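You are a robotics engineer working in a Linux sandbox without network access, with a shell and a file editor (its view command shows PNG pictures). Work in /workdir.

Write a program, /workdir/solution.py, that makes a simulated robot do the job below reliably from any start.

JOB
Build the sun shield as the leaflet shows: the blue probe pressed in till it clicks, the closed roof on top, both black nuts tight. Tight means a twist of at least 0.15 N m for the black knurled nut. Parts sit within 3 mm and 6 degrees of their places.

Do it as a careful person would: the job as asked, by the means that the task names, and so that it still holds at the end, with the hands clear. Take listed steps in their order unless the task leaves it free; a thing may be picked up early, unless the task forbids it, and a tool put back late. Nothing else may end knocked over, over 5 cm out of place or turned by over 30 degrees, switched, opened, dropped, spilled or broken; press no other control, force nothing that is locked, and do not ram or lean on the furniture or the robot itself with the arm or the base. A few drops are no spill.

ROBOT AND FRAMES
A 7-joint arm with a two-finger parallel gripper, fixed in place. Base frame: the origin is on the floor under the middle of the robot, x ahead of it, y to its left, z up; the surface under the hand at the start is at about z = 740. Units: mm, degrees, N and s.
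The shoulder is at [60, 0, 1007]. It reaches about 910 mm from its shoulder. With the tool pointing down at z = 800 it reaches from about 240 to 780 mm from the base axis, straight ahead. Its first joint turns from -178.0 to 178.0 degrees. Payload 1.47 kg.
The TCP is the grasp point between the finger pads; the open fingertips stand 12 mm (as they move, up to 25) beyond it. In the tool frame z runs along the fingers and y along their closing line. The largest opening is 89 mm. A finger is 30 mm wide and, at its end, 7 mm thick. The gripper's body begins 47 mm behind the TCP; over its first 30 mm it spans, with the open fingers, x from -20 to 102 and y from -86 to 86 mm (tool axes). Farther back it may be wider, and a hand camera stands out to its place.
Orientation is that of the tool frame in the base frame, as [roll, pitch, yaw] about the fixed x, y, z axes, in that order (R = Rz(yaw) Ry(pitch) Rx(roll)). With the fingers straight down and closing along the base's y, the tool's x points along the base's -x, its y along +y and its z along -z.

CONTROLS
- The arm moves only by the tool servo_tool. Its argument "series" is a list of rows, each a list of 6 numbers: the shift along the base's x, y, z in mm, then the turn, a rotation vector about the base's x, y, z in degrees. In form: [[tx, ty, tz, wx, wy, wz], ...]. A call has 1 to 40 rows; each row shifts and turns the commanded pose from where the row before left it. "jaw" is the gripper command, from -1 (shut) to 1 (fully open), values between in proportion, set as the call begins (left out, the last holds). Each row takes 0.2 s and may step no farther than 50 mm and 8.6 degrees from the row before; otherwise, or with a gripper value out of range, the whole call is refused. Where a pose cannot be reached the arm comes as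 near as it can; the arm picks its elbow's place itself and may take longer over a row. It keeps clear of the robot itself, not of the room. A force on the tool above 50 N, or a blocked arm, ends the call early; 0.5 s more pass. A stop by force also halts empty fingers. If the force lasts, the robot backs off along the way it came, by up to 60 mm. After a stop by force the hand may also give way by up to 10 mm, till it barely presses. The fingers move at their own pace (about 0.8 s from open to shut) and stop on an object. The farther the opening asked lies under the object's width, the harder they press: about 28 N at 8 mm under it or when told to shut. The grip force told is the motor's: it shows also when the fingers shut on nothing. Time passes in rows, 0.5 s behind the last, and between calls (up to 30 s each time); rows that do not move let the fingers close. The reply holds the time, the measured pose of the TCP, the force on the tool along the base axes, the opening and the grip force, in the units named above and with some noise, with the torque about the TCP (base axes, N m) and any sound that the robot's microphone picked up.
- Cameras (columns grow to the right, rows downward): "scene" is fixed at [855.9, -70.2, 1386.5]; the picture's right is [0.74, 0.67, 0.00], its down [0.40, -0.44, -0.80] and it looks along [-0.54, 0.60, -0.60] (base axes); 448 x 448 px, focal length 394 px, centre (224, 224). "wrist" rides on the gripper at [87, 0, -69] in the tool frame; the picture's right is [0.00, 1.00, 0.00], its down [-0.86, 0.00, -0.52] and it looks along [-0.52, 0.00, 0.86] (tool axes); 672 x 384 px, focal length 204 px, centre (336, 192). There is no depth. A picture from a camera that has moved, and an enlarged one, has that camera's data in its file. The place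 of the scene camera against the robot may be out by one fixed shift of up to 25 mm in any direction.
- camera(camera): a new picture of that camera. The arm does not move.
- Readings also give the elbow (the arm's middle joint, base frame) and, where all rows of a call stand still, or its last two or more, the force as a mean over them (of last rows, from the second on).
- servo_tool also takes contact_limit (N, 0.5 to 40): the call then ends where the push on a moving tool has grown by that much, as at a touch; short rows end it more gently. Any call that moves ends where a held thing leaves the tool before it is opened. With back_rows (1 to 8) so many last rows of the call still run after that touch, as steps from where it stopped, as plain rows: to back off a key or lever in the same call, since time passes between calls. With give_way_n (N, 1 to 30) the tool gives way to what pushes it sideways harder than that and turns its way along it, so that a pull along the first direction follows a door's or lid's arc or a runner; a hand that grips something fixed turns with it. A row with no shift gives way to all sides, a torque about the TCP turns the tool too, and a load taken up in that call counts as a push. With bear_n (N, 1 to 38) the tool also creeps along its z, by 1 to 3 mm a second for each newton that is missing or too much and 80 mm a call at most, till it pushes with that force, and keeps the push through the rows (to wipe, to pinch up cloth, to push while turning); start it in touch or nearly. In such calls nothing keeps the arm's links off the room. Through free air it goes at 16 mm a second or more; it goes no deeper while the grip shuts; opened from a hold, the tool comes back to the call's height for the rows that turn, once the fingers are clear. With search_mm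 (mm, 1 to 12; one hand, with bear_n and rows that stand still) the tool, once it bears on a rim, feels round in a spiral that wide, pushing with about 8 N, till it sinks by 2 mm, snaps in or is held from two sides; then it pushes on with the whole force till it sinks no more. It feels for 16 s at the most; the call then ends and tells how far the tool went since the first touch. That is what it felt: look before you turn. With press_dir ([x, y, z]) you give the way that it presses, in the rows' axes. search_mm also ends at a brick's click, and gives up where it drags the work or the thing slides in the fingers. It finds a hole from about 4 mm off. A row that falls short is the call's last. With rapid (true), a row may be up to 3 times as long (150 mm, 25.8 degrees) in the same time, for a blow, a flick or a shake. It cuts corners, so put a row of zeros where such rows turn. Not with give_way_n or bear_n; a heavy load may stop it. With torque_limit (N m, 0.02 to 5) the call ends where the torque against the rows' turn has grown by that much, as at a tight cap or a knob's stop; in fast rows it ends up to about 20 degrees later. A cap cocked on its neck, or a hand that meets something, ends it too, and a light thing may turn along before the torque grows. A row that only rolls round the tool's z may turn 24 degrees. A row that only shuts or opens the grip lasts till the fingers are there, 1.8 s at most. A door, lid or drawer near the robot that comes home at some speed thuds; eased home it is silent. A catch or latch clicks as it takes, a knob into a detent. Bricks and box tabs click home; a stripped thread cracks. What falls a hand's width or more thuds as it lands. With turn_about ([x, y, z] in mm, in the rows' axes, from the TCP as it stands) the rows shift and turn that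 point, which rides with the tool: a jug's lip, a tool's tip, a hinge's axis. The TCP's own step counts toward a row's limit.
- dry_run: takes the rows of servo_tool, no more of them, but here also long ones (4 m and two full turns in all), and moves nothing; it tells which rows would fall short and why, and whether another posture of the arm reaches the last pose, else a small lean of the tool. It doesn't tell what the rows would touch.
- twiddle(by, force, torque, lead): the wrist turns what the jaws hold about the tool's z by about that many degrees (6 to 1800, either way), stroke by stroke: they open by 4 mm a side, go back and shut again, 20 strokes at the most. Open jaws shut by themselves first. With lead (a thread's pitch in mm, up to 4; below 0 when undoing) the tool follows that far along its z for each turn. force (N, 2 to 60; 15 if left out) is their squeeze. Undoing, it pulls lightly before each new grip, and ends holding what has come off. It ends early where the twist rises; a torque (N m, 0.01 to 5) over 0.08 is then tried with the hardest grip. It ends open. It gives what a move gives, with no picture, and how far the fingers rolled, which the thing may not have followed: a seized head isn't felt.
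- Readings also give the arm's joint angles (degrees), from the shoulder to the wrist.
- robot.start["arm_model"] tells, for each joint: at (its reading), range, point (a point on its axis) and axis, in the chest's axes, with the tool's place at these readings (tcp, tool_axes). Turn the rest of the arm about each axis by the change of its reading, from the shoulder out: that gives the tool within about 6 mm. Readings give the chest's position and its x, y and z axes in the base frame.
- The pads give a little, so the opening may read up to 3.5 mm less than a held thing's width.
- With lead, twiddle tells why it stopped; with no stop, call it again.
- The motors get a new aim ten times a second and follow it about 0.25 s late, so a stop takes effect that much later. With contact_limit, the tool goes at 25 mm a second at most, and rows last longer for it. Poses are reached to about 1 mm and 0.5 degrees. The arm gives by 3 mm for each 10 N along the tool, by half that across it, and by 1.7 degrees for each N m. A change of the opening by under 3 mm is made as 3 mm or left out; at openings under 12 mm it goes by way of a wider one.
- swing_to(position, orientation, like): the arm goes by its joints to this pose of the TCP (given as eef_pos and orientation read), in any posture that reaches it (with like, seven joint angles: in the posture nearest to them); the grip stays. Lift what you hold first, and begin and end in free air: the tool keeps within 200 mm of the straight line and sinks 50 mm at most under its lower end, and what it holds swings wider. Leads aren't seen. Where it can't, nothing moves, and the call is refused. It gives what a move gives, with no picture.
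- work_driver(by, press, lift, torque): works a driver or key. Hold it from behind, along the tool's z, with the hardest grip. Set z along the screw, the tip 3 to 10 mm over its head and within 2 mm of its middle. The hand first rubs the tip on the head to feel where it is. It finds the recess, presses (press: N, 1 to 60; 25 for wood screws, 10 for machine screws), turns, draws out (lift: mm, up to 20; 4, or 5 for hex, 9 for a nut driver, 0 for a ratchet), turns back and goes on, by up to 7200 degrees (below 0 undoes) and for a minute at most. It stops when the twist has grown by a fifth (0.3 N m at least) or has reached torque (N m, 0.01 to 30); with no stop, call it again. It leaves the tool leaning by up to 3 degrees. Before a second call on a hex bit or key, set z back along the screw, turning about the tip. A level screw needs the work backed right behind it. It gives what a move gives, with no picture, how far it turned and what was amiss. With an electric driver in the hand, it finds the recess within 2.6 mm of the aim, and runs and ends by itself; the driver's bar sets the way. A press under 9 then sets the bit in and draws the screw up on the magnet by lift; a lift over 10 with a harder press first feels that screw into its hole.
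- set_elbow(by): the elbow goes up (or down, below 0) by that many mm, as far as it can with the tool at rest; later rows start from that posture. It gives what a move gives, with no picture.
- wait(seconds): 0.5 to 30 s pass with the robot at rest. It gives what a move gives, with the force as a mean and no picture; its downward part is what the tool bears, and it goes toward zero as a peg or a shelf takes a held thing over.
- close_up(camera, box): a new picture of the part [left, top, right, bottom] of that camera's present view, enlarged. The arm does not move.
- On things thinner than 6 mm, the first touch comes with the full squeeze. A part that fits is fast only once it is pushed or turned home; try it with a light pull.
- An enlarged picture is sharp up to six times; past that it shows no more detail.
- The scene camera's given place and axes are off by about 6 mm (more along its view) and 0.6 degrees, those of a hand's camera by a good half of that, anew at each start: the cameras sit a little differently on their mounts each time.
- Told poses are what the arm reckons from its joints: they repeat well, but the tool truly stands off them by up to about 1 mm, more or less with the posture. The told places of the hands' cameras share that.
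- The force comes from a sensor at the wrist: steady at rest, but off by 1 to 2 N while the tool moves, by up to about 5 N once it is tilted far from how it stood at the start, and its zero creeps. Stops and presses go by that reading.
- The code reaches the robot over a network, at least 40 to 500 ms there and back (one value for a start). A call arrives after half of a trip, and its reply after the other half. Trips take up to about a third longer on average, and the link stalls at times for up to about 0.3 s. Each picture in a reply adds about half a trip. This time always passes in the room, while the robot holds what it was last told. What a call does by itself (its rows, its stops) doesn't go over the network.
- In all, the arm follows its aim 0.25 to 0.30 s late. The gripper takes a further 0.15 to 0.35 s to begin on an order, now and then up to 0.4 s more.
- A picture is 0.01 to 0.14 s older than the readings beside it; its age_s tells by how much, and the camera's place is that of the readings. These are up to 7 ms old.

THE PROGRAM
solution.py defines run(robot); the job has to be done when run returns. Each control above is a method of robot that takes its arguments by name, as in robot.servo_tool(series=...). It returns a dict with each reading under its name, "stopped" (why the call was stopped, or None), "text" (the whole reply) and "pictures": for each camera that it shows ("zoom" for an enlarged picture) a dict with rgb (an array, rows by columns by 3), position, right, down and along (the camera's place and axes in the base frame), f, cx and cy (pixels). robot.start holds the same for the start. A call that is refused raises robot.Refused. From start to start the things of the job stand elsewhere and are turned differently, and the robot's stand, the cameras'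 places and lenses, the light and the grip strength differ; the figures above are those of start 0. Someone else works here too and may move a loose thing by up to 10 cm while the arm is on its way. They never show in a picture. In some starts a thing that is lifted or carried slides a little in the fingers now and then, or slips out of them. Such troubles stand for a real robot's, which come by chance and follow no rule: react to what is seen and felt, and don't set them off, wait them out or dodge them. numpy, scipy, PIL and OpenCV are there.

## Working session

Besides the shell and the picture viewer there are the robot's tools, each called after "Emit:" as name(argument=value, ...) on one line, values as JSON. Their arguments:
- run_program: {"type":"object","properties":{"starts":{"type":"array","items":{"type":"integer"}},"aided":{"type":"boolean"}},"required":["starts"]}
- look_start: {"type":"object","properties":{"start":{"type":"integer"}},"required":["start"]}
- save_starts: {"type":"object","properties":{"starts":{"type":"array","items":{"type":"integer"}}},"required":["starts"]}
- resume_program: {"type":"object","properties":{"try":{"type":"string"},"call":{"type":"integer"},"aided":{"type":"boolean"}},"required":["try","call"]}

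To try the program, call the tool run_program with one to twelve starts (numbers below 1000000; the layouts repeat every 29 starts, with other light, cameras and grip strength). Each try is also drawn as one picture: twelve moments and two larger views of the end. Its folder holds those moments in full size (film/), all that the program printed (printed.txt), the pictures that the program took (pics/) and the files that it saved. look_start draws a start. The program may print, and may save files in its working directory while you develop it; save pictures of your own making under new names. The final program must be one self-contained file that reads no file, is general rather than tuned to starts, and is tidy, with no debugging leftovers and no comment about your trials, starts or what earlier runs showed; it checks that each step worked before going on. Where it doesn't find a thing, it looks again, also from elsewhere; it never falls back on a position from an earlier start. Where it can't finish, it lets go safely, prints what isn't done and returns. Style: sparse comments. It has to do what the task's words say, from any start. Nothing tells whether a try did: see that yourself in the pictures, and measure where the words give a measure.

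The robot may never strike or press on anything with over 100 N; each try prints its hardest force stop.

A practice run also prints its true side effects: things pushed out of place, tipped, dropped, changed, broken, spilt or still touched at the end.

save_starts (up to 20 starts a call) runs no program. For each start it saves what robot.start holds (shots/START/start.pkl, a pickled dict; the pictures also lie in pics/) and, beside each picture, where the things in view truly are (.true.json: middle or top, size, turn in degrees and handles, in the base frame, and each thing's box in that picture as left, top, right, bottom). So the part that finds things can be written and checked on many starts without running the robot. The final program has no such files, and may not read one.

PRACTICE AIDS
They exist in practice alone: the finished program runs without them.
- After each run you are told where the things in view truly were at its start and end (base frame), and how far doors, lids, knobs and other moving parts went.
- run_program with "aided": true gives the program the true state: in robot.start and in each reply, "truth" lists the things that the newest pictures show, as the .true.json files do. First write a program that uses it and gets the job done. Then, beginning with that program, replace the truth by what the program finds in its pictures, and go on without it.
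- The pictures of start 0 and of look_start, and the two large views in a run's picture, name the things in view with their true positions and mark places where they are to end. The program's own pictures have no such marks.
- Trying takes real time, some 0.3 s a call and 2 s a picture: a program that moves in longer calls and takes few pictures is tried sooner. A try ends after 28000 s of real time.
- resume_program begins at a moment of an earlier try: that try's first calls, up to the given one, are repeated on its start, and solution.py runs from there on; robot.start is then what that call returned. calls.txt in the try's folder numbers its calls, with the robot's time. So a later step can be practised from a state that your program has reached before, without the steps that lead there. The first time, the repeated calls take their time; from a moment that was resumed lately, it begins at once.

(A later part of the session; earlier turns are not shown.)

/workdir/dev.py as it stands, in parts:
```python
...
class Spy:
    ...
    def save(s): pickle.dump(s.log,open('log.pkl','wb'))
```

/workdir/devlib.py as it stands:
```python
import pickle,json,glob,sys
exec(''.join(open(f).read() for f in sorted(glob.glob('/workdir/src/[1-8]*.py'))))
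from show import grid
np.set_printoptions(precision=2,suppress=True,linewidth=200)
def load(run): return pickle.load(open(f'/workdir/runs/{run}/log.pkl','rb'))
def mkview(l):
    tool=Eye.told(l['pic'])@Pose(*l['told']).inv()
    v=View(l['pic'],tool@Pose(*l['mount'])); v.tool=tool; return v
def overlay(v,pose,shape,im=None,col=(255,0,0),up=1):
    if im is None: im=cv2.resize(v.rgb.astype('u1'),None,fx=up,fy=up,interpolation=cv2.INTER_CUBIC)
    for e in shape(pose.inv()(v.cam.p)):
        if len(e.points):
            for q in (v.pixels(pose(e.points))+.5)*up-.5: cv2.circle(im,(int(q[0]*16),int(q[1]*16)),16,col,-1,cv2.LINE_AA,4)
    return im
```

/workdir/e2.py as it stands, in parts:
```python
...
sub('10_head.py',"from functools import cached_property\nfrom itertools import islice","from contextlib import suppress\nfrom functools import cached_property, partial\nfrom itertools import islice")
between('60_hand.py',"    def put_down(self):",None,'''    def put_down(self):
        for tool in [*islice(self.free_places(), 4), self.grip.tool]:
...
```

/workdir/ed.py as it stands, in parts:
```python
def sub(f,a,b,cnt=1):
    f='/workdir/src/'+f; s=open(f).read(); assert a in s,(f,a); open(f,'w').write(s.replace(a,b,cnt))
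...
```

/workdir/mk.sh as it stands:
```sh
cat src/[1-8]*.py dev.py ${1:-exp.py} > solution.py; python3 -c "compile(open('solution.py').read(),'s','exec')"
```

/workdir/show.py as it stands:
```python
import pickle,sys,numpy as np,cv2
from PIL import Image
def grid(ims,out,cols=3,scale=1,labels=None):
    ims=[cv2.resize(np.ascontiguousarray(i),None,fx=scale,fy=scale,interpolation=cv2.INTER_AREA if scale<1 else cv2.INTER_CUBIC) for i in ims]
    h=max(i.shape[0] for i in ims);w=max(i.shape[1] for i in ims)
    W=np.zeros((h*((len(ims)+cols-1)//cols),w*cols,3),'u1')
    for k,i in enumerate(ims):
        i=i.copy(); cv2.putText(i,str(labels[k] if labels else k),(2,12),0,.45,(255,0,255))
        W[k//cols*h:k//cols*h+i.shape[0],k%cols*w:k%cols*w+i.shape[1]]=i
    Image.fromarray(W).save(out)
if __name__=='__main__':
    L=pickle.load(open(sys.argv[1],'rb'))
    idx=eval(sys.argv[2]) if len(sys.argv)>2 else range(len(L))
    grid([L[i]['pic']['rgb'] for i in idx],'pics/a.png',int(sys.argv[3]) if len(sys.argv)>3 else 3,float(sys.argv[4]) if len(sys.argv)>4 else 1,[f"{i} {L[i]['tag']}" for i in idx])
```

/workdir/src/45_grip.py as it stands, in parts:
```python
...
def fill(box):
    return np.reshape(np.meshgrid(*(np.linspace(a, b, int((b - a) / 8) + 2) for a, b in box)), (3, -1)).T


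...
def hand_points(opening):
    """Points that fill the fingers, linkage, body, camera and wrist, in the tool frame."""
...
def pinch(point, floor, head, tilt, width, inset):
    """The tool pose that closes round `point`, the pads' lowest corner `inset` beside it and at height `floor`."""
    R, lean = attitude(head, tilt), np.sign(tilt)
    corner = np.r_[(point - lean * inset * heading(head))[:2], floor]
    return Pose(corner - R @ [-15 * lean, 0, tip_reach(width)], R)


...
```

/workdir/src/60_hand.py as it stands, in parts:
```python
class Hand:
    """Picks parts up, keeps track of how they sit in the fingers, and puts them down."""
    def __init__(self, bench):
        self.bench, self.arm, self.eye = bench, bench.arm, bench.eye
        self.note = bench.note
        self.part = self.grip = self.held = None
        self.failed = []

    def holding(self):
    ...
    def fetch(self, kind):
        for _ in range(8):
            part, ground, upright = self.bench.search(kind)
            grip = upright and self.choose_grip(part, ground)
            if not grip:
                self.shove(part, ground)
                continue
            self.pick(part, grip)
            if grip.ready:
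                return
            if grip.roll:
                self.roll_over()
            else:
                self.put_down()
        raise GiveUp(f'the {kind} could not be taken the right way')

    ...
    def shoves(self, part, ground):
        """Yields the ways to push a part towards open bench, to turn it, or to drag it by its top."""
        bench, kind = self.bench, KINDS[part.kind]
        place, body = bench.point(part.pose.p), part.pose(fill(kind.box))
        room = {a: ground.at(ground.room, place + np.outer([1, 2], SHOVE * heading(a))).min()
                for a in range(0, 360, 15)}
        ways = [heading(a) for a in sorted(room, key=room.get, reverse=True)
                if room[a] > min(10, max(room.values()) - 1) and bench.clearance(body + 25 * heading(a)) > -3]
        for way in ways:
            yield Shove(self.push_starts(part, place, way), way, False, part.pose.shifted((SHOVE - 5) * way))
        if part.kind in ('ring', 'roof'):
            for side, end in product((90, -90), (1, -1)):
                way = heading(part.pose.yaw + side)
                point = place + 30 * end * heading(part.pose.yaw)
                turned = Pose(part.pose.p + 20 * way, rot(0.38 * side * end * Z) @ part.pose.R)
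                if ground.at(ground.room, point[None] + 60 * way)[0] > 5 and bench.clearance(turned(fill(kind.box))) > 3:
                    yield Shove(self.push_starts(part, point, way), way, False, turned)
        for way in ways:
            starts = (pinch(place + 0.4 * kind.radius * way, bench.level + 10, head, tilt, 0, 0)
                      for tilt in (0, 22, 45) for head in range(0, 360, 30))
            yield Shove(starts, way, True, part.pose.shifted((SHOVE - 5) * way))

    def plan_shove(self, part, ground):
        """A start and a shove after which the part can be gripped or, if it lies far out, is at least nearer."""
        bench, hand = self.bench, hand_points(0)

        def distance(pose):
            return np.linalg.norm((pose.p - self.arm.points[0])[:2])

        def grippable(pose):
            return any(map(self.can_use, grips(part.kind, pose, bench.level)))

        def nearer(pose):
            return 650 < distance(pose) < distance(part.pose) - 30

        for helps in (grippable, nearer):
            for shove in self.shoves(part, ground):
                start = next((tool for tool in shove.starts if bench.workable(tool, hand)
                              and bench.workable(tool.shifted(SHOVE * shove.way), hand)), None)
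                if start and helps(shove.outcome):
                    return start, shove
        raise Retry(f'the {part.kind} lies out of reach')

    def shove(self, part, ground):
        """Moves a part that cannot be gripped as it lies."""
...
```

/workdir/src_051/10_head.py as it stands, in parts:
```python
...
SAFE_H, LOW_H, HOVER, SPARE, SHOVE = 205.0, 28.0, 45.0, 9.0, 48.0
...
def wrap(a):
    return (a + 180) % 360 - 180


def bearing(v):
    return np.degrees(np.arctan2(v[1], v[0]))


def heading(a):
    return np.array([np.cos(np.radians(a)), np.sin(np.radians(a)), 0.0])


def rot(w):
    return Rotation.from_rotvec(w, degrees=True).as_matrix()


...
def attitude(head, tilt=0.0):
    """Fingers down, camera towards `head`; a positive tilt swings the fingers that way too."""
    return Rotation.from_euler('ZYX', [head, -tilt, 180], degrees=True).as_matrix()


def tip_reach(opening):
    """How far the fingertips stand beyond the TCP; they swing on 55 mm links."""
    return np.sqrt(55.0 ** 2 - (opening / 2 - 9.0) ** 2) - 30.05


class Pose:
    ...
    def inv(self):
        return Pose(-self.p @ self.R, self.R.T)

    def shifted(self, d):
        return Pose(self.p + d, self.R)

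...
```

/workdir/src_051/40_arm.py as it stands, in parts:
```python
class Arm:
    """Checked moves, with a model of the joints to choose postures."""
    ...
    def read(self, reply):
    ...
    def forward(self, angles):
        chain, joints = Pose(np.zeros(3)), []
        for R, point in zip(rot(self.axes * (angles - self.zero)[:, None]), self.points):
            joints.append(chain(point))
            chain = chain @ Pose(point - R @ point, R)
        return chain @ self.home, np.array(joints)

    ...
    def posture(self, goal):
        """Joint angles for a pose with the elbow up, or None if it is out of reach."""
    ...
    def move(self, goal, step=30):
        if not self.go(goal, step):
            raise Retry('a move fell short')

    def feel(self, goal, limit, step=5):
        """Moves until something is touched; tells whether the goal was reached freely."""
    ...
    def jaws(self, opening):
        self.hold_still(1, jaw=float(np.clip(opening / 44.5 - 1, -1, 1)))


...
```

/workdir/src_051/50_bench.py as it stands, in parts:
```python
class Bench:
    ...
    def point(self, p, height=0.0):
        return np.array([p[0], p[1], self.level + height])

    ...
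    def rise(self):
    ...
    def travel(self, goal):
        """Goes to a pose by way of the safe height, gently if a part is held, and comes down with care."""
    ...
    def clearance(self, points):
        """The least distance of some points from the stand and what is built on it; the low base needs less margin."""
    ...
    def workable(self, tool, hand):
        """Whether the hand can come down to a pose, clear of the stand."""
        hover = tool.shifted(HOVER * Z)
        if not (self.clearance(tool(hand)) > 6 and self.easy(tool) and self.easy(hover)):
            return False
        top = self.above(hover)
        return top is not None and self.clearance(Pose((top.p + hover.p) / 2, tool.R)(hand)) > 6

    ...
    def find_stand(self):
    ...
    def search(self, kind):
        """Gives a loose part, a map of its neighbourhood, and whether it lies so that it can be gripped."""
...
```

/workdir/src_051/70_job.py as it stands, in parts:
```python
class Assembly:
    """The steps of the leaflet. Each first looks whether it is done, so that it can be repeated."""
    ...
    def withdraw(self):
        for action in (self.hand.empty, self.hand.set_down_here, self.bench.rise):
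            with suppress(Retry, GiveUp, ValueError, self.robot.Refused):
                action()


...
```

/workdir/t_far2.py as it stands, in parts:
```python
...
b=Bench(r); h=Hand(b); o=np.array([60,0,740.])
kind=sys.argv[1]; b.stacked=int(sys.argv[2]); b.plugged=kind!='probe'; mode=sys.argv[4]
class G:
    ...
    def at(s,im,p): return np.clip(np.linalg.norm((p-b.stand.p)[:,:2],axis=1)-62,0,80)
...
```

Emit:
run_program(starts=[14,15,43,44], aided=true)

```text
start 14: the program ran to its end; ended at 1155 s after 537 calls; force stops 0; side effects: none; picture: runs/053_start14/film.png
truly, at the start (base frame, mm): white louvre ring middle [352.0, 485.0, 749.0], turned -60.0 degrees; white louvre ring middle [705.0, 361.0, 749.0], turned -124.0 degrees; white louvre ring middle [457.0, 548.0, 749.0], turned 92.0 degrees; white shield roof middle [635.0, 534.0, 749.0], turned -62.0 degrees; blue air probe middle [638.0, 407.0, 747.0], turned -121.0 degrees; black knurled nut middle [458.0, 302.0, 747.0], turned -134.0 degrees; black knurled nut middle [624.0, 327.0, 747.0], turned -106.0 degrees; wooden probe holder middle [539.0, 260.0, 747.0], turned -45.0 degrees
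truly, at the end (base frame, mm): white louvre ring middle [525.0, 422.0, 813.0], turned 136.0 degrees; white louvre ring middle [525.0, 422.0, 831.0], turned 136.0 degrees; white louvre ring middle [525.0, 422.0, 795.0], turned -44.0 degrees; white shield roof middle [525.0, 422.0, 849.0], turned 136.0 degrees; black knurled nut middle [546.0, 402.0, 865.0], turned -149.0 degrees; black knurled nut middle [503.0, 444.0, 865.0], turned -134.0 degrees; shield stand middle [524.0, 423.0, 805.0], turned -45.0 degrees; wooden probe holder middle [539.0, 260.0, 747.0], turned -45.0 degrees; shield leaflet middle [768.0, 693.0, 873.0], turned -45.0 degrees; scrap tray middle [435.0, 753.0, 754.0], turned -45.0 degrees
Trouble with the first ring: the ring has moved.
The sun shield is built.

start 15: the program ran to its end; ended at 1037 s after 511 calls; force stops 0; side effects: none; picture: runs/053_start15/film.png
truly, at the start (base frame, mm): white louvre ring middle [266.0, 502.0, 749.0], turned -48.0 degrees; white louvre ring middle [305.0, 604.0, 749.0], turned -37.0 degrees; white louvre ring middle [498.0, 703.0, 749.0], turned -5.0 degrees; white shield roof middle [378.0, 412.0, 749.0], turned 125.0 degrees; blue air probe middle [526.0, 381.0, 747.0], turned 52.0 degrees; black knurled nut middle [555.0, 345.0, 747.0], turned -115.0 degrees; black knurled nut middle [505.0, 273.0, 747.0], turned 14.0 degrees
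truly, at the end (base frame, mm): white louvre ring middle [454.0, 493.0, 813.0], turned -46.0 degrees; white louvre ring middle [454.0, 493.0, 795.0], turned -46.0 degrees; white louvre ring middle [454.0, 493.0, 831.0], turned 134.0 degrees; white shield roof middle [454.0, 493.0, 849.0], turned 134.0 degrees; black knurled nut middle [475.0, 472.0, 865.0], turned -178.0 degrees; black knurled nut middle [433.0, 515.0, 865.0], turned -12.0 degrees; shield stand middle [454.0, 493.0, 805.0], turned -46.0 degrees; wooden probe holder middle [468.0, 331.0, 747.0], turned -45.0 degrees; scrap tray middle [364.0, 824.0, 754.0], turned -45.0 degrees; shield leaflet middle [711.0, 782.0, 873.0], turned -46.0 degrees
Trouble with the first ring: the ring has moved.
The sun shield is built.

start 43: the program ran to its end; ended at 1129 s after 489 calls; force stops 0; side effects: none; picture: runs/053_start43/film.png
truly, at the start (base frame, mm): white louvre ring middle [352.0, 485.0, 749.0], turned -60.0 degrees; white louvre ring middle [705.0, 361.0, 749.0], turned -124.0 degrees; white louvre ring middle [457.0, 548.0, 749.0], turned 92.0 degrees; white shield roof middle [635.0, 534.0, 749.0], turned -62.0 degrees; blue air probe middle [638.0, 407.0, 747.0], turned -121.0 degrees; black knurled nut middle [458.0, 302.0, 747.0], turned -134.0 degrees; black knurled nut middle [624.0, 327.0, 747.0], turned -106.0 degrees
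truly, at the end (base frame, mm): white louvre ring middle [524.0, 422.0, 813.0], turned 135.0 degrees; white louvre ring middle [524.0, 422.0, 831.0], turned 135.0 degrees; white louvre ring middle [524.0, 422.0, 795.0], turned -44.0 degrees; white shield roof middle [524.0, 422.0, 849.0], turned 135.0 degrees; black knurled nut middle [503.0, 443.0, 865.0], turned -144.0 degrees; black knurled nut middle [545.0, 401.0, 865.0], turned -134.0 degrees; shield stand middle [524.0, 422.0, 805.0], turned -45.0 degrees; wooden probe holder middle [539.0, 260.0, 747.0], turned -45.0 degrees; shield leaflet middle [768.0, 693.0, 873.0], turned -45.0 degrees; scrap tray middle [435.0, 753.0, 754.0], turned -45.0 degrees
The sun shield is built.

start 44: the program ran to its end; ended at 1051 s after 531 calls; force stops 0; side effects: none; picture: runs/053_start44/film.png
truly, at the start (base frame, mm): white louvre ring middle [266.0, 502.0, 749.0], turned -48.0 degrees; white louvre ring middle [305.0, 604.0, 749.0], turned -37.0 degrees; white louvre ring middle [498.0, 703.0, 749.0], turned -5.0 degrees; white shield roof middle [378.0, 412.0, 749.0], turned 125.0 degrees; blue air probe middle [526.0, 381.0, 747.0], turned 52.0 degrees; black knurled nut middle [555.0, 345.0, 747.0], turned -115.0 degrees; black knurled nut middle [505.0, 273.0, 747.0], turned 14.0 degrees
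truly, at the end (base frame, mm): white louvre ring middle [454.0, 494.0, 795.0], turned -45.0 degrees; white louvre ring middle [454.0, 494.0, 813.0], turned -45.0 degrees; white louvre ring middle [454.0, 494.0, 831.0], turned 135.0 degrees; white shield roof middle [454.0, 494.0, 849.0], turned 135.0 degrees; black knurled nut middle [475.0, 472.0, 865.0], turned -147.0 degrees; black knurled nut middle [433.0, 514.0, 865.0], turned -23.0 degrees; shield stand middle [454.0, 493.0, 805.0], turned -45.0 degrees; wooden probe holder middle [468.0, 331.0, 747.0], turned -45.0 degrees; scrap tray middle [364.0, 824.0, 754.0], turned -45.0 degrees; shield leaflet middle [711.0, 782.0, 873.0], turned -46.0 degrees
The sun shield is built.
```

```bash
cd /workdir; for d in runs/053*; do echo $d; grep -B1 " grip r\| shove \[" $d/trace.txt | grep -v "pic\|^--" | cut -c1-220; grep -A12 " shove \[" $d/trace.txt | grep "locate r\|feel<shove\|servo shove" | cut -c1-220;  grep -c "high route" $d/trace.txt; done
```

```text
runs/053_start14
114.3 grip ring 56 True 0 0 0.8 91.6859257132129
137.9 grip ring 56 False 0 32.0 32.9 91.70427409914127
169.5 grip ring 56 True 0 0 0.8 91.25322077200488
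228.3 grip ring 56 True 0 0 1.3 119.73586623822038
289.1 grip ring 56 False 0 32.0 32.6 55.72344814991198
340.1 grip ring 56 True 0 0 0.0 55.67039526432535
392.6 shove [634.87 533.23 740.44] -61.711079219218924 [694.31 533.23 771.16] -1.403341859706975e-14 [ 0.71 -0.   -0.71] [-1.  0.  0.] False [591.87 533.23 740.44] -61.711079219218924
432.5 shove [614.66 531.43 740.44] -67.73674505927518 [677.   524.92 771.16] 90.0 [ 0.    0.71 -0.71] [-1.  0.  0.] False [571.66 531.43 740.44] -67.73674505927518
463.0 grip roof 56 False 0 48.0 49.3 103.20383200354323
511.1 grip roof 56 True 0 0 1.1 103.24531514453548
255 421.6 servo feel<shove<fetch {'contact_limit': 3} [694.1, 533.1, 770.7] [-179.9, -45.2, -0.2] F [-1.9, 1.5, 0.4] [-0.14, -0.14, -0.14] w 0.0 16.2 [ 48  80  -8  36 -40  40  76] 
256 425.5 servo feel<shove<fetch {'contact_limit': 6} [646.4, 532.7, 770.4] [-179.9, -45.2, -0.1] F [-1.9, 1.2, 0.2] [-0.1, -0.16, -0.12] w 0.0 15.8 [ 53  66 -10  59 -49  34  88] 
432.5 locate roof [614.66 531.43 740.44] [ 0.65 -0.93  0.  ] [0. 0. 1.] 1.0
266 452.1 servo feel<shove<fetch {'contact_limit': 3} [677.4, 524.6, 770.6] [179.8, -44.9, 90.2] F [-0.3, 0.8, -0.5] [-0.01, -0.03, -0.02] w 0.0 16.1 [ 23  81  30  37  16  45 -77] 
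267 456.1 servo feel<shove<fetch {'contact_limit': 6} [629.2, 524.8, 770.6] [179.9, -44.9, 90.2] F [-0.5, 0.9, -0.6] [0.0, -0.05, -0.04] w 0.0 15.8 [ 18  68  31  65  22  30 -82] 
463.0 locate roof [592.44 527.74 740.44] [ 0.43 -0.63  0.  ] [0. 0. 1.] 1.0
0
runs/053_start15
133.4 grip ring 56 True 0 0 1.7 143.04325454655583
155.4 grip ring 56 True 0 0 1.8 141.92188639545353
207.4 grip ring 56 True 0 0 1.4 132.27853903134027
259.9 shove [500.13 703.26 741.23] -4.80628560694623 [488.9  679.14 778.96] 29.999999999999996 [ 0.61  0.35 -0.71] [-0.26 -0.97  0.  ] True [489.   661.73 741.23] -4.80628560694623
297.0 grip ring 56 False 0 77.0 78.4 -4.782317418322688
335.4 grip ring 56 True 0 0 1.5 -4.934797959228263
394.1 grip roof 56 False 0 28.0 29.6 125.19593009396968
431.9 grip roof 56 True 0 0 1.7 125.0348671132454
197 282.0 servo feel<shove<fetch {'contact_limit': 3} [489.7, 679.4, 782.2] [-179.8, -45.0, 30.0] F [0.0, -1.1, 0.5] [0.14, -0.05, 0.07] w 0.0 21.5 [ 65  64 -10  65 -48  19  75] ["stopped in row 15: the force on the tool
198 288.1 servo shove<fetch<stack {'bear_n': 4, 'press_dir': [0, 0, -1]} [476.8, 633.8, 782.1] [-179.6, -45.2, 30.0] F [0.5, 0.6, 3.5] [0.15, -0.08, 0.03] w 0.0 19.9 [ 70  55 -19  81 -54  10  86] 
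297.0 locate ring [488.55 662.38 741.23] [0.61 0.02 0.  ] [0. 0. 1.] 1.0
0
runs/053_start43
126.3 grip ring 56 True 0 0 0.8 91.74782897423364
192.2 grip ring 56 True 0 0 1.4 119.80928085294002
259.7 grip ring 56 False 0 32.0 32.6 55.796057552553115
314.6 grip ring 56 True 0 0 0.1 55.95500292300405
376.2 shove [634.3  532.96 741.64] -61.5876721478268 [693.8  532.96 772.36] -1.403341859706975e-14 [ 0.71 -0.   -0.71] [-1.  0.  0.] False [591.3  532.96 741.64] -61.5876721478268
418.9 grip roof 56 False 0 52.0 53.4 106.07725917572131
471.0 grip roof 56 True 0 0 1.1 106.28810502418892
229 406.6 servo feel<shove<fetch {'contact_limit': 3} [693.8, 532.4, 771.5] [-179.8, -44.9, 0.2] F [0.2, 0.6, -0.2] [-0.08, -0.01, -0.05] w 0.0 21.9 [ 48  79  -7  37 -42  39  75] 
230 410.5 servo feel<shove<fetch {'contact_limit': 6} [645.8, 533.1, 771.8] [-179.9, -44.9, 0.2] F [0.4, 0.5, -0.5] [-0.07, -0.02, -0.05] w 0.0 22.4 [ 54  66 -11  60 -47  33  87] 
418.9 locate roof [615.18 530.95 741.64] [1.65 0.13 0.  ] [0. 0. 1.] 1.0
0
runs/053_start44
132.4 grip ring 56 True 0 0 1.4 132.4405102828445
189.1 grip ring 56 True 0 0 1.7 143.06146848676107
239.7 shove [497.89 703.39 740.58] -4.772174813195249 [486.66 679.27 778.3 ] 29.999999999999996 [ 0.61  0.35 -0.71] [-0.26 -0.97  0.  ] True [486.76 661.85 740.58] -4.772174813195249
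277.8 grip ring 56 False 0 77.0 78.4 -4.332256976780901
315.4 grip ring 56 True 0 0 1.5 -4.506081037566456
369.8 grip roof 56 False 0 36.0 37.6 125.31193910943874
402.2 grip roof 56 True 0 0 0.8 95.42641824322027
179 265.0 servo feel<shove<fetch {'contact_limit': 3} [486.7, 679.7, 781.8] [-179.7, -44.9, 29.8] F [0.0, 0.3, 1.7] [-0.05, 0.08, 0.0] w 0.0 21.4 [ 69  64 -16  66 -39  17  71] ["stopped in row 15: the force on the tool c
180 271.2 servo shove<fetch<stack {'bear_n': 4, 'press_dir': [0, 0, -1]} [474.8, 633.5, 781.6] [-179.7, -45.0, 29.7] F [0.6, 0.9, 3.5] [-0.01, 0.08, 0.02] w 0.0 21.9 [ 75  56 -25  83 -43   8  79] 
277.8 locate ring [486.76 662.21 740.58] [-0.39 -0.    0.  ] [0. 0. 1.] 1.0
0
```

```bash
cd /workdir && cat > exp_turn.py <<'E'
def run(robot):
    spy=Spy(robot); job=Assembly(spy); spy.job=job; b,h,arm=job.bench,job.hand,job.arm
    shoves=Hand.shoves; rng=np.random.default_rng(int(abs(robot.start['eef_pos'][0]*10)))
    try:
        b.find_stand()
        for k in range(7):
            part,ground,_=b.search('roof'); hand=hand_points(0)
            opts=[(t,s) for s in shoves(h,part,ground) if not np.allclose(s.outcome.R,part.pose.R) for t in s.starts if b.workable(t,hand) and b.workable(t.shifted(SHOVE*s.way),hand)]
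            if not opts: print('none'); break
            opts.sort(key=lambda o: np.linalg.norm(o[1].outcome.p[:2])+rng.uniform(0,50))
            start,s=opts[0]
            h.plan_shove=lambda p,g:(start,s)
            h.shove(part,ground)
            after=b.search('roof')[0]
            print('r%d'%np.linalg.norm(part.pose.p[:2]-[60,0]),'turn %d tilt %d'%(wrap(start.yaw-bearing(s.way)),np.degrees(np.arccos(-start.R[2,2]))),'pred %d'%wrap(s.outcome.yaw-part.pose.yaw),'got %d'%(wrap(2*(after.pose.yaw-part.pose.yaw))/2),'shift %d %d'%((after.pose.p-part.pose.p)@s.way,(after.pose.p-part.pose.p)@np.cross(Z,s.way)))
    finally: job.withdraw(); spy.save()
E
sh mk.sh exp_turn.py
```

```text
(no output)
```

Emit:
run_program(starts=[43,20], aided=true)

```text
start 43: the program ran to its end; ended at 102 s after 62 calls; force stops 0; side effects: none; picture: runs/054_start43/film.png
truly, at the start (base frame, mm): white louvre ring middle [352.0, 485.0, 749.0], turned -60.0 degrees; white louvre ring middle [705.0, 361.0, 749.0], turned -124.0 degrees; white louvre ring middle [457.0, 548.0, 749.0], turned 92.0 degrees; white shield roof middle [635.0, 534.0, 749.0], turned -62.0 degrees; blue air probe middle [638.0, 407.0, 747.0], turned -121.0 degrees; black knurled nut middle [458.0, 302.0, 747.0], turned -134.0 degrees; black knurled nut middle [624.0, 327.0, 747.0], turned -106.0 degrees
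truly, at the end (base frame, mm): white louvre ring middle [352.0, 485.0, 749.0], turned -60.0 degrees; white louvre ring middle [705.0, 361.0, 749.0], turned -124.0 degrees; white louvre ring middle [457.0, 548.0, 749.0], turned 92.0 degrees; white shield roof middle [588.0, 495.0, 749.0], turned -64.0 degrees; blue air probe middle [638.0, 407.0, 747.0], turned -121.0 degrees; black knurled nut middle [458.0, 302.0, 747.0], turned -134.0 degrees; black knurled nut middle [624.0, 327.0, 747.0], turned -106.0 degrees; shield stand middle [525.0, 423.0, 805.0], turned -45.0 degrees; wooden probe holder middle [539.0, 260.0, 747.0], turned -45.0 degrees; shield leaflet middle [768.0, 693.0, 873.0], turned -45.0 degrees; scrap tray middle [435.0, 753.0, 754.0], turned -45.0 degrees
r783 turn -180 tilt 32 pred 34 got 23 shift 28 9
r754 turn -180 tilt 21 pred -34 got -25 shift 29 -10
none

start 20: the program ran to its end; ended at 262 s after 135 calls; force stops 0; side effects: none; picture: runs/054_start20/film.png
truly, at the start (base frame, mm): white louvre ring middle [233.0, 464.0, 749.0], turned -21.0 degrees; white louvre ring middle [335.0, 524.0, 749.0], turned 87.0 degrees; white louvre ring middle [497.0, 556.0, 749.0], turned -138.0 degrees; white shield roof middle [660.0, 468.0, 749.0], turned 153.0 degrees; blue air probe middle [344.0, 338.0, 747.0], turned 36.0 degrees; black knurled nut middle [403.0, 275.0, 747.0], turned -68.0 degrees; black knurled nut middle [566.0, 353.0, 747.0], turned -20.0 degrees; wooden probe holder middle [468.0, 260.0, 747.0], turned -45.0 degrees
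truly, at the end (base frame, mm): white louvre ring middle [233.0, 464.0, 749.0], turned -21.0 degrees; white louvre ring middle [335.0, 524.0, 749.0], turned 87.0 degrees; white louvre ring middle [497.0, 556.0, 749.0], turned -138.0 degrees; white shield roof middle [553.0, 375.0, 749.0], turned 124.0 degrees; blue air probe middle [344.0, 338.0, 747.0], turned 36.0 degrees; black knurled nut middle [403.0, 275.0, 747.0], turned -68.0 degrees; black knurled nut middle [531.0, 337.0, 747.0], turned -12.0 degrees; shield stand middle [454.0, 423.0, 805.0], turned -45.0 degrees; wooden probe holder middle [468.0, 260.0, 747.0], turned -45.0 degrees; shield leaflet middle [709.0, 684.0, 873.0], turned -44.0 degrees
r760 turn -180 tilt 31 pred -34 got -21 shift 28 -8
r731 turn -180 tilt 22 pred 34 got 25 shift 28 9
r705 turn -180 tilt 21 pred -34 got -24 shift 27 -9
r676 turn -180 tilt 22 pred -34 got -23 shift 27 -9
r648 turn -90 tilt 0 pred 34 got 15 shift 29 6
r618 turn -90 tilt 0 pred 34 got 0 shift 0 0
r618 turn 90 tilt 21 pred 34 got 0 shift 0 0
```

```bash
cd /workdir && grep "shove" runs/054_start20/trace.txt | tail -12 | cut -c1-330
```

```text
95 178.7 servo hold_still<jaws<shove {'jaw': -1.0} [524.6, 350.8, 946.5] [179.9, -16.1, 37.0] F [-0.26, 0.15, -0.29] [-0.04, -0.03, -0.02] w 0.0 20.3 [ 35  12   2 111  -1  41   1] 
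97 187.3 servo feel<travel<shove {'contact_limit': 6} [615.3, 432.8, 813.9] [179.9, 0.1, 108.0] F [0.5, 0.4, -0.2] [-0.07, 0.07, -0.01] w 0.0 19.6 [ 37  60   3  50  -3  70 -69] 
98 191.1 servo feel<shove<run {'contact_limit': 3} [615.1, 432.8, 768.6] [-180.0, 0.1, 108.0] F [-0.1, 0.2, -0.4] [-0.03, -0.02, 0.0] w 0.0 19.7 [ 37  63   3  52  -3  65 -69] 
99 195.1 servo feel<shove<run {'contact_limit': 6} [568.9, 418.7, 768.2] [-180.0, 0.1, 108.0] F [0.6, 0.2, -0.4] [-0.03, 0.06, -0.01] w 0.0 19.5 [ 38  51   2  75  -2  54 -68] 
207.5 shove [551.99 374.07 740.87] -56.566366905559654 [529.3  323.13 768.08] -56.56636690555965 [-0. -0. -1.] [0.83 0.55 0.  ] False [568.68 385.08 740.87] -22.36636690555964
111 210.0 servo hold_still<jaws<shove {'jaw': -1.0} [499.5, 336.6, 946.0] [180.0, -16.0, 37.4] F [-0.04, 0.24, -0.1] [-0.06, -0.01, -0.01] w 0.0 19.6 [ 39   7  -2 118   0  40   0] 
113 218.9 servo feel<travel<shove {'contact_limit': 6} [529.2, 323.4, 813.6] [-179.8, 0.1, -56.4] F [0.3, 0.2, 0.0] [-0.04, 0.03, -0.02] w 0.0 19.3 [ 35  29   0 104   0  47  91] 
114 222.6 servo feel<shove<run {'contact_limit': 3} [529.3, 323.4, 778.6] [-179.8, 0.1, -56.4] F [-0.3, 0.3, 0.3] [-0.02, -0.07, -0.01] w 0.0 18.7 [ 35  33   0 104   0  42  91] ["stopped in row 14: the force on the tool changed by as much as was asked; the commanded pose now lies on the row's line, as far along as the tool got"]
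236.9 shove [552.71 374.54 740.87] -55.99100940839915 [527.82 327.4  771.93] 124.00899059160085 [-0.21  0.31 -0.93] [0.83 0.56 0.  ] False [569.29 385.73 740.87] -21.791009408399148
126 239.6 servo hold_still<jaws<shove {'jaw': -1.0} [499.7, 338.5, 946.2] [179.9, -16.0, 37.5] F [-0.09, 0.12, -0.51] [-0.01, -0.07, -0.03] w 0.0 19.9 [ 36   7   2 118   0  40   0] 
128 249.6 servo feel<travel<shove {'contact_limit': 6} [528.2, 327.5, 816.3] [-180.0, -22.0, 124.2] F [0.3, 0.6, -0.2] [-0.09, 0.04, 0.02] w 0.0 19.6 [  24   32    4  101   25   53 -112] 
129 253.0 servo feel<shove<run {'contact_limit': 3} [528.2, 327.1, 781.9] [-180.0, -22.0, 124.2] F [0.1, -0.1, 0.7] [-0.04, -0.01, -0.01] w 0.0 19.7 [  25   35    4  101   26   49 -114] ["stopped in row 14: the force on the tool changed by as much as was asked; the commanded pose now lies on the row's line, as far along as the t
```

```bash
cd /workdir && python3 - <<'E'
from ed import *
sub('60_hand.py','''                turned = Pose(part.pose.p + 20 * way, rot(0.38 * side * end * Z) @ part.pose.R)
                if ground.at(ground.room, point[None] + 60 * way)[0] > 5 and bench.clearance(turned(fill(kind.box))) > 3:
''','''                turned = Pose(part.pose.p + 28 * way, rot(24 * np.sign(side) * end * Z) @ part.pose.R)
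                roomy = ground.at(ground.room, point[None] + 60 * way)[0] > 5
                if roomy and bench.clearance(turned(fill(kind.box))) > 3:
''')
sub('60_hand.py','''        for helps in (grippable, nearer):
            for shove in self.shoves(part, ground):
                start = next((tool for tool in shove.starts if bench.workable(tool, hand)
                              and bench.workable(tool.shifted(SHOVE * shove.way), hand)), None)
                if start and helps(shove.outcome):
                    return start, shove
''','''        def usable(tool, way):
            return (all(np.linalg.norm(tool(tip) - spot) > 12 for spot in self.shoved)
                    and bench.workable(tool, hand) and bench.workable(tool.shifted(SHOVE * way), hand))

        for helps in (grippable, nearer):
            for shove in self.shoves(part, ground):
                start = next((tool for tool in shove.starts if usable(tool, shove.way)), None)
                if start and helps(shove.outcome):
                    self.shoved.append(start(tip))
                    return start, shove
''')
sub('60_hand.py','''        bench, hand = self.bench, hand_points(0)

        def distance''','''        bench, hand, tip = self.bench, hand_points(0), tip_reach(0) * Z

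        def distance''')
sub('60_hand.py','''        self.failed = []
''','''        self.failed, self.shoved = [], []
''')
sub('60_hand.py','''        for _ in range(8):
            part, ground, upright''','''        for _ in range(12):
            part, ground, upright''')
E
sed -i 's/    s=.....; t=time/    h.shoved=[]\n&/; s/^    s=\x27\x27; t=time/    h.shoved=[]; s=\x27\x27; t=time/' t_far2.py; grep -n "shoved=" t_far2.py
cat > exp_farstand.py <<'E'
def run(robot):
    spy=Spy(robot); job=Assembly(spy); spy.job=job; b,h,arm=job.bench,job.hand,job.arm
    b.find_stand()
    out=heading(45); arm.jaws(0)
    t=pinch(b.stand.p-72*out,b.level+3,45,32,0,0)
    b.travel(t.shifted(40*Z)); print(arm.feel(t,3,3), arm.feel(t.shifted(64*out),12,3)); arm.move(arm.aim.shifted(-20*out),10); b.rise()
    spy.start=dict(robot.start); spy.start.update(spy.camera(camera='wrist')); spy.start.update({k:v for k,v in arm.reply.items() if k!='pictures'})
    init=Assembly.__init__
    def hook(self,r): init(self,r); spy.job=self
    Assembly.__init__=hook
    try: final(spy)
    finally: Assembly.__init__=init; spy.save()
E
sed -i '1i final=run' exp_farstand.py; sh mk.sh exp_farstand.py; OMP_NUM_THREADS=1 timeout 500 python3 t_far2.py roof 3 60 far
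```

```text
22:    h.shoved=[]; s=''; t=time.time(); d0=np.linalg.norm((p-o)[:2]); off=abs((yaw-bearing(p-o)+90)%180-90); ds=np.linalg.norm(p-b.stand.p)
```

Emit:
run_program(starts=[43,37], aided=true)

```text
start 43: the program ran to its end; ended at 1213 s after 540 calls; force stops 0; side effects: none; picture: runs/055_start43/film.png
truly, at the start (base frame, mm): white louvre ring middle [352.0, 485.0, 749.0], turned -60.0 degrees; white louvre ring middle [705.0, 361.0, 749.0], turned -124.0 degrees; white louvre ring middle [457.0, 548.0, 749.0], turned 92.0 degrees; white shield roof middle [635.0, 534.0, 749.0], turned -62.0 degrees; blue air probe middle [638.0, 407.0, 747.0], turned -121.0 degrees; black knurled nut middle [458.0, 302.0, 747.0], turned -134.0 degrees; black knurled nut middle [624.0, 327.0, 747.0], turned -106.0 degrees
truly, at the end (base frame, mm): white louvre ring middle [525.0, 423.0, 813.0], turned 135.0 degrees; white louvre ring middle [524.0, 423.0, 831.0], turned 135.0 degrees; white louvre ring middle [525.0, 423.0, 795.0], turned -45.0 degrees; white shield roof middle [525.0, 423.0, 849.0], turned 135.0 degrees; black knurled nut middle [504.0, 444.0, 865.0], turned -144.0 degrees; black knurled nut middle [546.0, 402.0, 865.0], turned -134.0 degrees; shield stand middle [525.0, 423.0, 805.0], turned -45.0 degrees; wooden probe holder middle [539.0, 260.0, 747.0], turned -45.0 degrees; shield leaflet middle [768.0, 693.0, 873.0], turned -45.0 degrees; scrap tray middle [435.0, 753.0, 754.0], turned -45.0 degrees
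True False
The sun shield is built.

start 37: the program ran to its end; ended at 1083 s after 528 calls; force stops 0; side effects: none; picture: runs/055_start37/film.png
truly, at the start (base frame, mm): white louvre ring middle [283.0, 480.0, 749.0], turned -78.0 degrees; white louvre ring middle [584.0, 545.0, 749.0], turned 169.0 degrees; white louvre ring middle [331.0, 658.0, 749.0], turned 89.0 degrees; white shield roof middle [541.0, 407.0, 749.0], turned 157.0 degrees; blue air probe middle [644.0, 403.0, 747.0], turned -71.0 degrees; black knurled nut middle [552.0, 633.0, 747.0], turned -87.0 degrees; black knurled nut middle [561.0, 302.0, 747.0], turned 7.0 degrees; wooden probe holder middle [468.0, 331.0, 747.0], turned -45.0 degrees
truly, at the end (base frame, mm): white louvre ring middle [455.0, 494.0, 795.0], turned -45.0 degrees; white louvre ring middle [455.0, 494.0, 831.0], turned -45.0 degrees; white louvre ring middle [454.0, 493.0, 813.0], turned 135.0 degrees; white shield roof middle [454.0, 494.0, 849.0], turned -45.0 degrees; black knurled nut middle [475.0, 473.0, 865.0], turned -135.0 degrees; black knurled nut middle [433.0, 515.0, 865.0], turned -35.0 degrees; shield stand middle [454.0, 494.0, 805.0], turned -45.0 degrees; wooden probe holder middle [468.0, 331.0, 747.0], turned -45.0 degrees; shield leaflet middle [688.0, 747.0, 873.0], turned -41.0 degrees; scrap tray middle [364.0, 824.0, 754.0], turned -45.0 degrees
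False False
Trouble with the first ring: the ring has moved.
Trouble with the third ring: it slipped out of the fingers.
The sun shield is built.
```

```bash
cd /workdir; grep "feel<run" runs/055_start43/trace.txt runs/055_start37/trace.txt | cut -c1-260; python3 - <<'E'
from devlib import *
import time
class R: pass
r=R(); r.start=pickle.load(open('shots/8/start.pkl','rb')); r.out=open('/dev/null','w')
a=Arm(r); print(a.points,a.axes,a.zero,a.low,a.high)
rng=np.random.default_rng(0)
for k in range(6):
    q=rng.uniform(a.low,a.high); q[3]=36
    t,j=a.forward(q); print([t.inv()(j[i]).round(1) for i in (4,5,6)],[np.linalg.norm(j[i]-a.points[1]).round(1) for i in (4,5,6)])
t=time.time(); print(a.posture(Pose([700,500,770],attitude(40))),time.time()-t)
t=time.time(); print(a.posture(Pose([400,400,770],attitude(40))),time.time()-t)
E
```

```text
runs/055_start43/trace.txt:29 46.3 servo feel<run<<module> {'contact_limit': 3} [472.8, 371.8, 774.6] [-180.0, -31.8, 45.0] F [0.3, 0.0, 0.4] [-0.04, -0.01, 0.03] w 0.0 21.0 [ 34  27  10 134  13 -13 -17] 
runs/055_start43/trace.txt:30 47.6 servo feel<run<<module> {'contact_limit': 12} [472.9, 372.1, 774.7] [-180.0, -31.8, 45.0] F [0.5, 1.0, -1.0] [-0.09, 0.0, 0.01] w 0.0 21.1 [ 34  27  10 134  13 -13 -17] ["stopped in row 3: the force on the tool changed by as 
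runs/055_start37/trace.txt:29 41.9 servo feel<run<<module> {'contact_limit': 3} [403.5, 442.6, 775.1] [180.0, -32.0, 44.9] F [0.7, 0.3, 0.1] [-0.03, 0.09, 0.02] w 0.0 20.0 [ 69  29 -21 132 -26 -13  36] ["stopped in row 14: the force on the tool changed by as m
runs/055_start37/trace.txt:30 43.2 servo feel<run<<module> {'contact_limit': 12} [404.9, 445.7, 776.8] [180.0, -32.0, 44.9] F [-0.8, -0.6, 2.2] [-0.04, 0.03, -0.01] w 0.0 19.5 [ 69  29 -20 132 -26 -12  35] ["stopped in row 4: the force on the tool changed by a
[[  60.     0.  1006.9]
 [  60.     0.  1006.9]
 [  58.4   31.4 1298.2]
 [  55.5   83.6 1292.6]
 [  36.   434.2 1292.1]
 [  36.   434.2 1292.1]
 [  31.6  510.  1195.1]] [[ 0.    0.    1.  ]
 [-1.   -0.05  0.  ]
 [-0.01  0.11  0.99]
 [-1.   -0.06  0.  ]
 [-0.05  0.97 -0.22]
 [-1.   -0.06  0.  ]
 [-0.   -0.   -1.  ]] [ 92.89   6.17   0.31  96.66   0.04  77.2  -86.87] [-169. -110.  -40.   36. -169.  -89. -169.] [169. 112.  40. 175. 169. 172. 169.]
[array([ -61.4,   44.8, -246.8]), array([ -61.4,   44.8, -246.8]), array([  -0. ,    0. , -149.8])] [np.float64(644.7), np.float64(644.7), np.float64(624.1)]
[array([  70.2,  -28.9, -246.8]), array([  70.2,  -28.9, -246.8]), array([  -0. ,    0. , -149.8])] [np.float64(644.7), np.float64(644.7), np.float64(680.3)]
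[array([  71.1,  -26.7, -246.8]), array([  71.1,  -26.7, -246.8]), array([  -0. ,    0. , -149.8])] [np.float64(644.7), np.float64(644.7), np.float64(761.8)]
[array([  72.5,   22.8, -246.8]), array([  72.5,   22.8, -246.8]), array([  -0. ,    0. , -149.8])] [np.float64(644.7), np.float64(644.7), np.float64(546.8)]
[array([ -75.1,   11.4, -246.8]), array([ -75.1,   11.4, -246.8]), array([  -0. ,    0. , -149.8])] [np.float64(644.7), np.float64(644.7), np.float64(726.4)]
[array([ -37.8,  -65.9, -246.8]), array([ -37.8,  -65.9, -246.8]), array([  -0. ,    0. , -149.8])] [np.float64(644.7), np.float64(644.7), np.float64(746.5)]
None 0.015012741088867188
[ 49.64  27.23   0.   115.72   0.01  37.05   9.63] 0.009748458862304688
```

```bash
cd /workdir && python3 - <<'E'
s=open('exp_farstand.py').read()
s=s.replace("t=pinch(b.stand.p-72*out,b.level+3,45,32,0,0)","t=pinch(b.stand.p-82*out,b.level+2,45+150,0,0,0); print(b.workable(t,hand_points(0)))").replace("64*out),12,3","58*out),15,3")
open('exp_farstand.py','w').write(s)
E
sh mk.sh exp_farstand.py
```

```text
(no output)
```

Emit:
run_program(starts=[43,37], aided=true)

```text
start 43: the program ran to its end; ended at 1249 s after 565 calls; force stops 0; side effects: none; picture: runs/056_start43/film.png
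truly, at the start (base frame, mm): white louvre ring middle [352.0, 485.0, 749.0], turned -60.0 degrees; white louvre ring middle [705.0, 361.0, 749.0], turned -124.0 degrees; white louvre ring middle [457.0, 548.0, 749.0], turned 92.0 degrees; white shield roof middle [635.0, 534.0, 749.0], turned -62.0 degrees; blue air probe middle [638.0, 407.0, 747.0], turned -121.0 degrees; black knurled nut middle [458.0, 302.0, 747.0], turned -134.0 degrees; black knurled nut middle [624.0, 327.0, 747.0], turned -106.0 degrees
truly, at the end (base frame, mm): white louvre ring middle [525.0, 424.0, 813.0], turned 135.0 degrees; white louvre ring middle [526.0, 424.0, 831.0], turned 135.0 degrees; white louvre ring middle [525.0, 424.0, 795.0], turned -45.0 degrees; white shield roof middle [525.0, 424.0, 849.0], turned 135.0 degrees; black knurled nut middle [505.0, 445.0, 865.0], turned -151.0 degrees; black knurled nut middle [547.0, 403.0, 865.0], turned -133.0 degrees; shield stand middle [526.0, 424.0, 805.0], turned -45.0 degrees; wooden probe holder middle [539.0, 260.0, 747.0], turned -45.0 degrees; shield leaflet middle [768.0, 693.0, 873.0], turned -45.0 degrees; scrap tray middle [435.0, 753.0, 754.0], turned -45.0 degrees
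True
True False
Trouble with the third ring: the ring has moved.
The sun shield is built.

start 37: the program ran to its end; ended at 1128 s after 544 calls; force stops 0; side effects: none; picture: runs/056_start37/film.png
truly, at the start (base frame, mm): white louvre ring middle [283.0, 480.0, 749.0], turned -78.0 degrees; white louvre ring middle [584.0, 545.0, 749.0], turned 169.0 degrees; white louvre ring middle [331.0, 658.0, 749.0], turned 89.0 degrees; white shield roof middle [541.0, 407.0, 749.0], turned 157.0 degrees; blue air probe middle [644.0, 403.0, 747.0], turned -71.0 degrees; black knurled nut middle [552.0, 633.0, 747.0], turned -87.0 degrees; black knurled nut middle [561.0, 302.0, 747.0], turned 7.0 degrees; wooden probe holder middle [468.0, 331.0, 747.0], turned -45.0 degrees
truly, at the end (base frame, mm): white louvre ring middle [455.0, 495.0, 795.0], turned -45.0 degrees; white louvre ring middle [456.0, 495.0, 831.0], turned -45.0 degrees; white louvre ring middle [455.0, 495.0, 813.0], turned 135.0 degrees; white shield roof middle [455.0, 495.0, 849.0], turned -45.0 degrees; black knurled nut middle [476.0, 473.0, 865.0], turned -143.0 degrees; black knurled nut middle [434.0, 516.0, 865.0], turned -37.0 degrees; shield stand middle [455.0, 495.0, 805.0], turned -45.0 degrees; wooden probe holder middle [468.0, 331.0, 747.0], turned -45.0 degrees; shield leaflet middle [688.0, 747.0, 873.0], turned -41.0 degrees; scrap tray middle [364.0, 824.0, 754.0], turned -45.0 degrees
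True
True False
Trouble with the probe: the probe has moved.
The sun shield is built.
```

```bash
cd /workdir; grep "feel<run" runs/056_start43/trace.txt runs/056_start37/trace.txt | cut -c1-360; grep " shove \[" runs/056*/trace.txt runs/055*/trace.txt | cut -c1-250
```

```text
runs/056_start43/trace.txt:29 48.0 servo feel<run<<module> {'contact_limit': 3} [465.9, 364.9, 765.8] [179.9, -0.1, -165.3] F [-0.1, 0.1, 0.1] [-0.02, -0.02, 0.0] w 0.0 21.1 [  39   31    3  110   -2   39 -151] 
runs/056_start43/trace.txt:30 50.1 servo feel<run<<module> {'contact_limit': 15} [473.1, 371.4, 765.1] [-180.0, -0.2, -165.0] F [0.2, -0.2, 0.1] [0.03, 0.04, 0.0] w 0.0 20.6 [  39   32    3  108   -3   40 -151] ["stopped in row 7: the force on the tool changed by as much as was asked; the commanded pose now lies on the row's line, as far along as the tool go
runs/056_start37/trace.txt:29 44.2 servo feel<run<<module> {'contact_limit': 3} [397.1, 435.3, 765.0] [179.8, -0.1, -165.0] F [0.2, -0.2, -0.2] [0.06, 0.03, 0.0] w 0.0 20.3 [  50   32    2  109   -2   39 -142] 
runs/056_start37/trace.txt:30 46.1 servo feel<run<<module> {'contact_limit': 15} [402.9, 441.6, 764.7] [-180.0, -0.2, -165.1] F [0.1, -0.1, 0.1] [0.03, 0.02, 0.0] w 0.0 20.4 [  50   33    2  107   -2   40 -142] ["stopped in row 6: the force on the tool changed by as much as was asked; the commanded pose now lies on the row's line, as far along as the tool go
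runs/056_start43/trace.txt:446.5 shove [634.19 533.18 741.77] -61.71351424532197 [693.63 533.18 772.49] -1.403341859706975e-14 [ 0.71 -0.   -0.71] [-1.  0.  0.] False [591.19 533.18 741.77] -61.71351424532197
runs/056_start43/trace.txt:484.0 shove [613.28 532.62 741.77] -66.8733980245399 [670.08 532.62 772.49] -1.403341859706975e-14 [ 0.71 -0.   -0.71] [-1.  0.  0.] False [570.28 532.62 741.77] -66.8733980245399
runs/055_start43/trace.txt:427.0 shove [634.71 533.51 741.32] -61.63572169592354 [694.19 533.51 772.04] -1.403341859706975e-14 [ 0.71 -0.   -0.71] [-1.  0.  0.] False [591.71 533.51 741.32] -61.63572169592354
runs/055_start43/trace.txt:468.1 shove [613.02 532.68 741.32] -64.70432006363372 [676.99 526.17 772.04] 90.0 [ 0.    0.71 -0.71] [-1.  0.  0.] False [570.02 532.68 741.32] -64.70432006363372
```

```bash
cd /workdir && python3 - <<'E'
s=open('exp_farstand.py').read()
s=s.replace("print(arm.feel(t,3,3), arm.feel(t.shifted(58*out),15,3)); arm.move","arm.feel(t,3,3); ok=arm.feel(t.shifted(60*out),36,3); print(ok,arm.force); arm.move")
s=s.replace("    spy.start=dict","    if not ok: return\n    spy.start=dict")
open('exp_farstand.py','w').write(s)
E
sh mk.sh exp_farstand.py
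```

```text
(no output)
```

Emit:
run_program(starts=[43,37], aided=true)

```text
start 43: the program ran to its end; ended at 271 s after 170 calls; force stops 0; side effects: none; picture: runs/057_start43/film.png
truly, at the start (base frame, mm): white louvre ring middle [352.0, 485.0, 749.0], turned -60.0 degrees; white louvre ring middle [705.0, 361.0, 749.0], turned -124.0 degrees; white louvre ring middle [457.0, 548.0, 749.0], turned 92.0 degrees; white shield roof middle [635.0, 534.0, 749.0], turned -62.0 degrees; blue air probe middle [638.0, 407.0, 747.0], turned -121.0 degrees; black knurled nut middle [458.0, 302.0, 747.0], turned -134.0 degrees; black knurled nut middle [624.0, 327.0, 747.0], turned -106.0 degrees
truly, at the end (base frame, mm): white louvre ring middle [352.0, 485.0, 749.0], turned -60.0 degrees; white louvre ring middle [705.0, 361.0, 749.0], turned -124.0 degrees; white louvre ring middle [457.0, 548.0, 749.0], turned 92.0 degrees; white shield roof middle [635.0, 534.0, 749.0], turned -62.0 degrees; blue air probe middle [554.0, 457.0, 811.0], turned -90.0 degrees; black knurled nut middle [458.0, 302.0, 747.0], turned -134.0 degrees; black knurled nut middle [624.0, 327.0, 747.0], turned -106.0 degrees; shield stand middle [554.0, 457.0, 805.0], turned -45.0 degrees; shield leaflet middle [768.0, 693.0, 873.0], turned -45.0 degrees; wooden probe holder middle [539.0, 260.0, 747.0], turned -45.0 degrees; scrap tray middle [435.0, 753.0, 754.0], turned -45.0 degrees
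True
True [-5.3 -6.9  2.2]
Trouble with the probe: the hand met something on its way down.
Trouble with the probe: the hand met something on its way down.
Trouble with the probe: the hand met something on its way down.
Trouble with the probe: the hand met something on its way down.
Trouble with the probe: the hand met something on its way down.
Trouble with the probe: the hand met something on its way down.
Trouble with the probe: the hand met something on its way down.
Trouble with the probe: the hand met something on its way down.
Stopped, as too many attempts failed. Not done: the probe, the first ring, the second ring, the third ring, the roof, the first nut, the second nut.

start 37: the program ran to its end; ended at 53 s after 32 calls; force stops 0; side effects: none; picture: runs/057_start37/film.png
truly, at the start (base frame, mm): white louvre ring middle [283.0, 480.0, 749.0], turned -78.0 degrees; white louvre ring middle [584.0, 545.0, 749.0], turned 169.0 degrees; white louvre ring middle [331.0, 658.0, 749.0], turned 89.0 degrees; white shield roof middle [541.0, 407.0, 749.0], turned 157.0 degrees; blue air probe middle [644.0, 403.0, 747.0], turned -71.0 degrees; black knurled nut middle [552.0, 633.0, 747.0], turned -87.0 degrees; black knurled nut middle [561.0, 302.0, 747.0], turned 7.0 degrees; wooden probe holder middle [468.0, 331.0, 747.0], turned -45.0 degrees
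truly, at the end (base frame, mm): white louvre ring middle [283.0, 480.0, 749.0], turned -78.0 degrees; white louvre ring middle [586.0, 545.0, 749.0], turned 169.0 degrees; white louvre ring middle [331.0, 658.0, 749.0], turned 89.0 degrees; white shield roof middle [541.0, 407.0, 749.0], turned 157.0 degrees; blue air probe middle [644.0, 403.0, 747.0], turned -71.0 degrees; black knurled nut middle [552.0, 633.0, 747.0], turned -87.0 degrees; black knurled nut middle [561.0, 302.0, 747.0], turned 7.0 degrees; shield stand middle [483.0, 528.0, 805.0], turned -46.0 degrees; wooden probe holder middle [468.0, 331.0, 747.0], turned -45.0 degrees; shield leaflet middle [688.0, 747.0, 873.0], turned -41.0 degrees; scrap tray middle [364.0, 824.0, 754.0], turned -45.0 degrees
True
False [-7.1 -9.   3.9]
```

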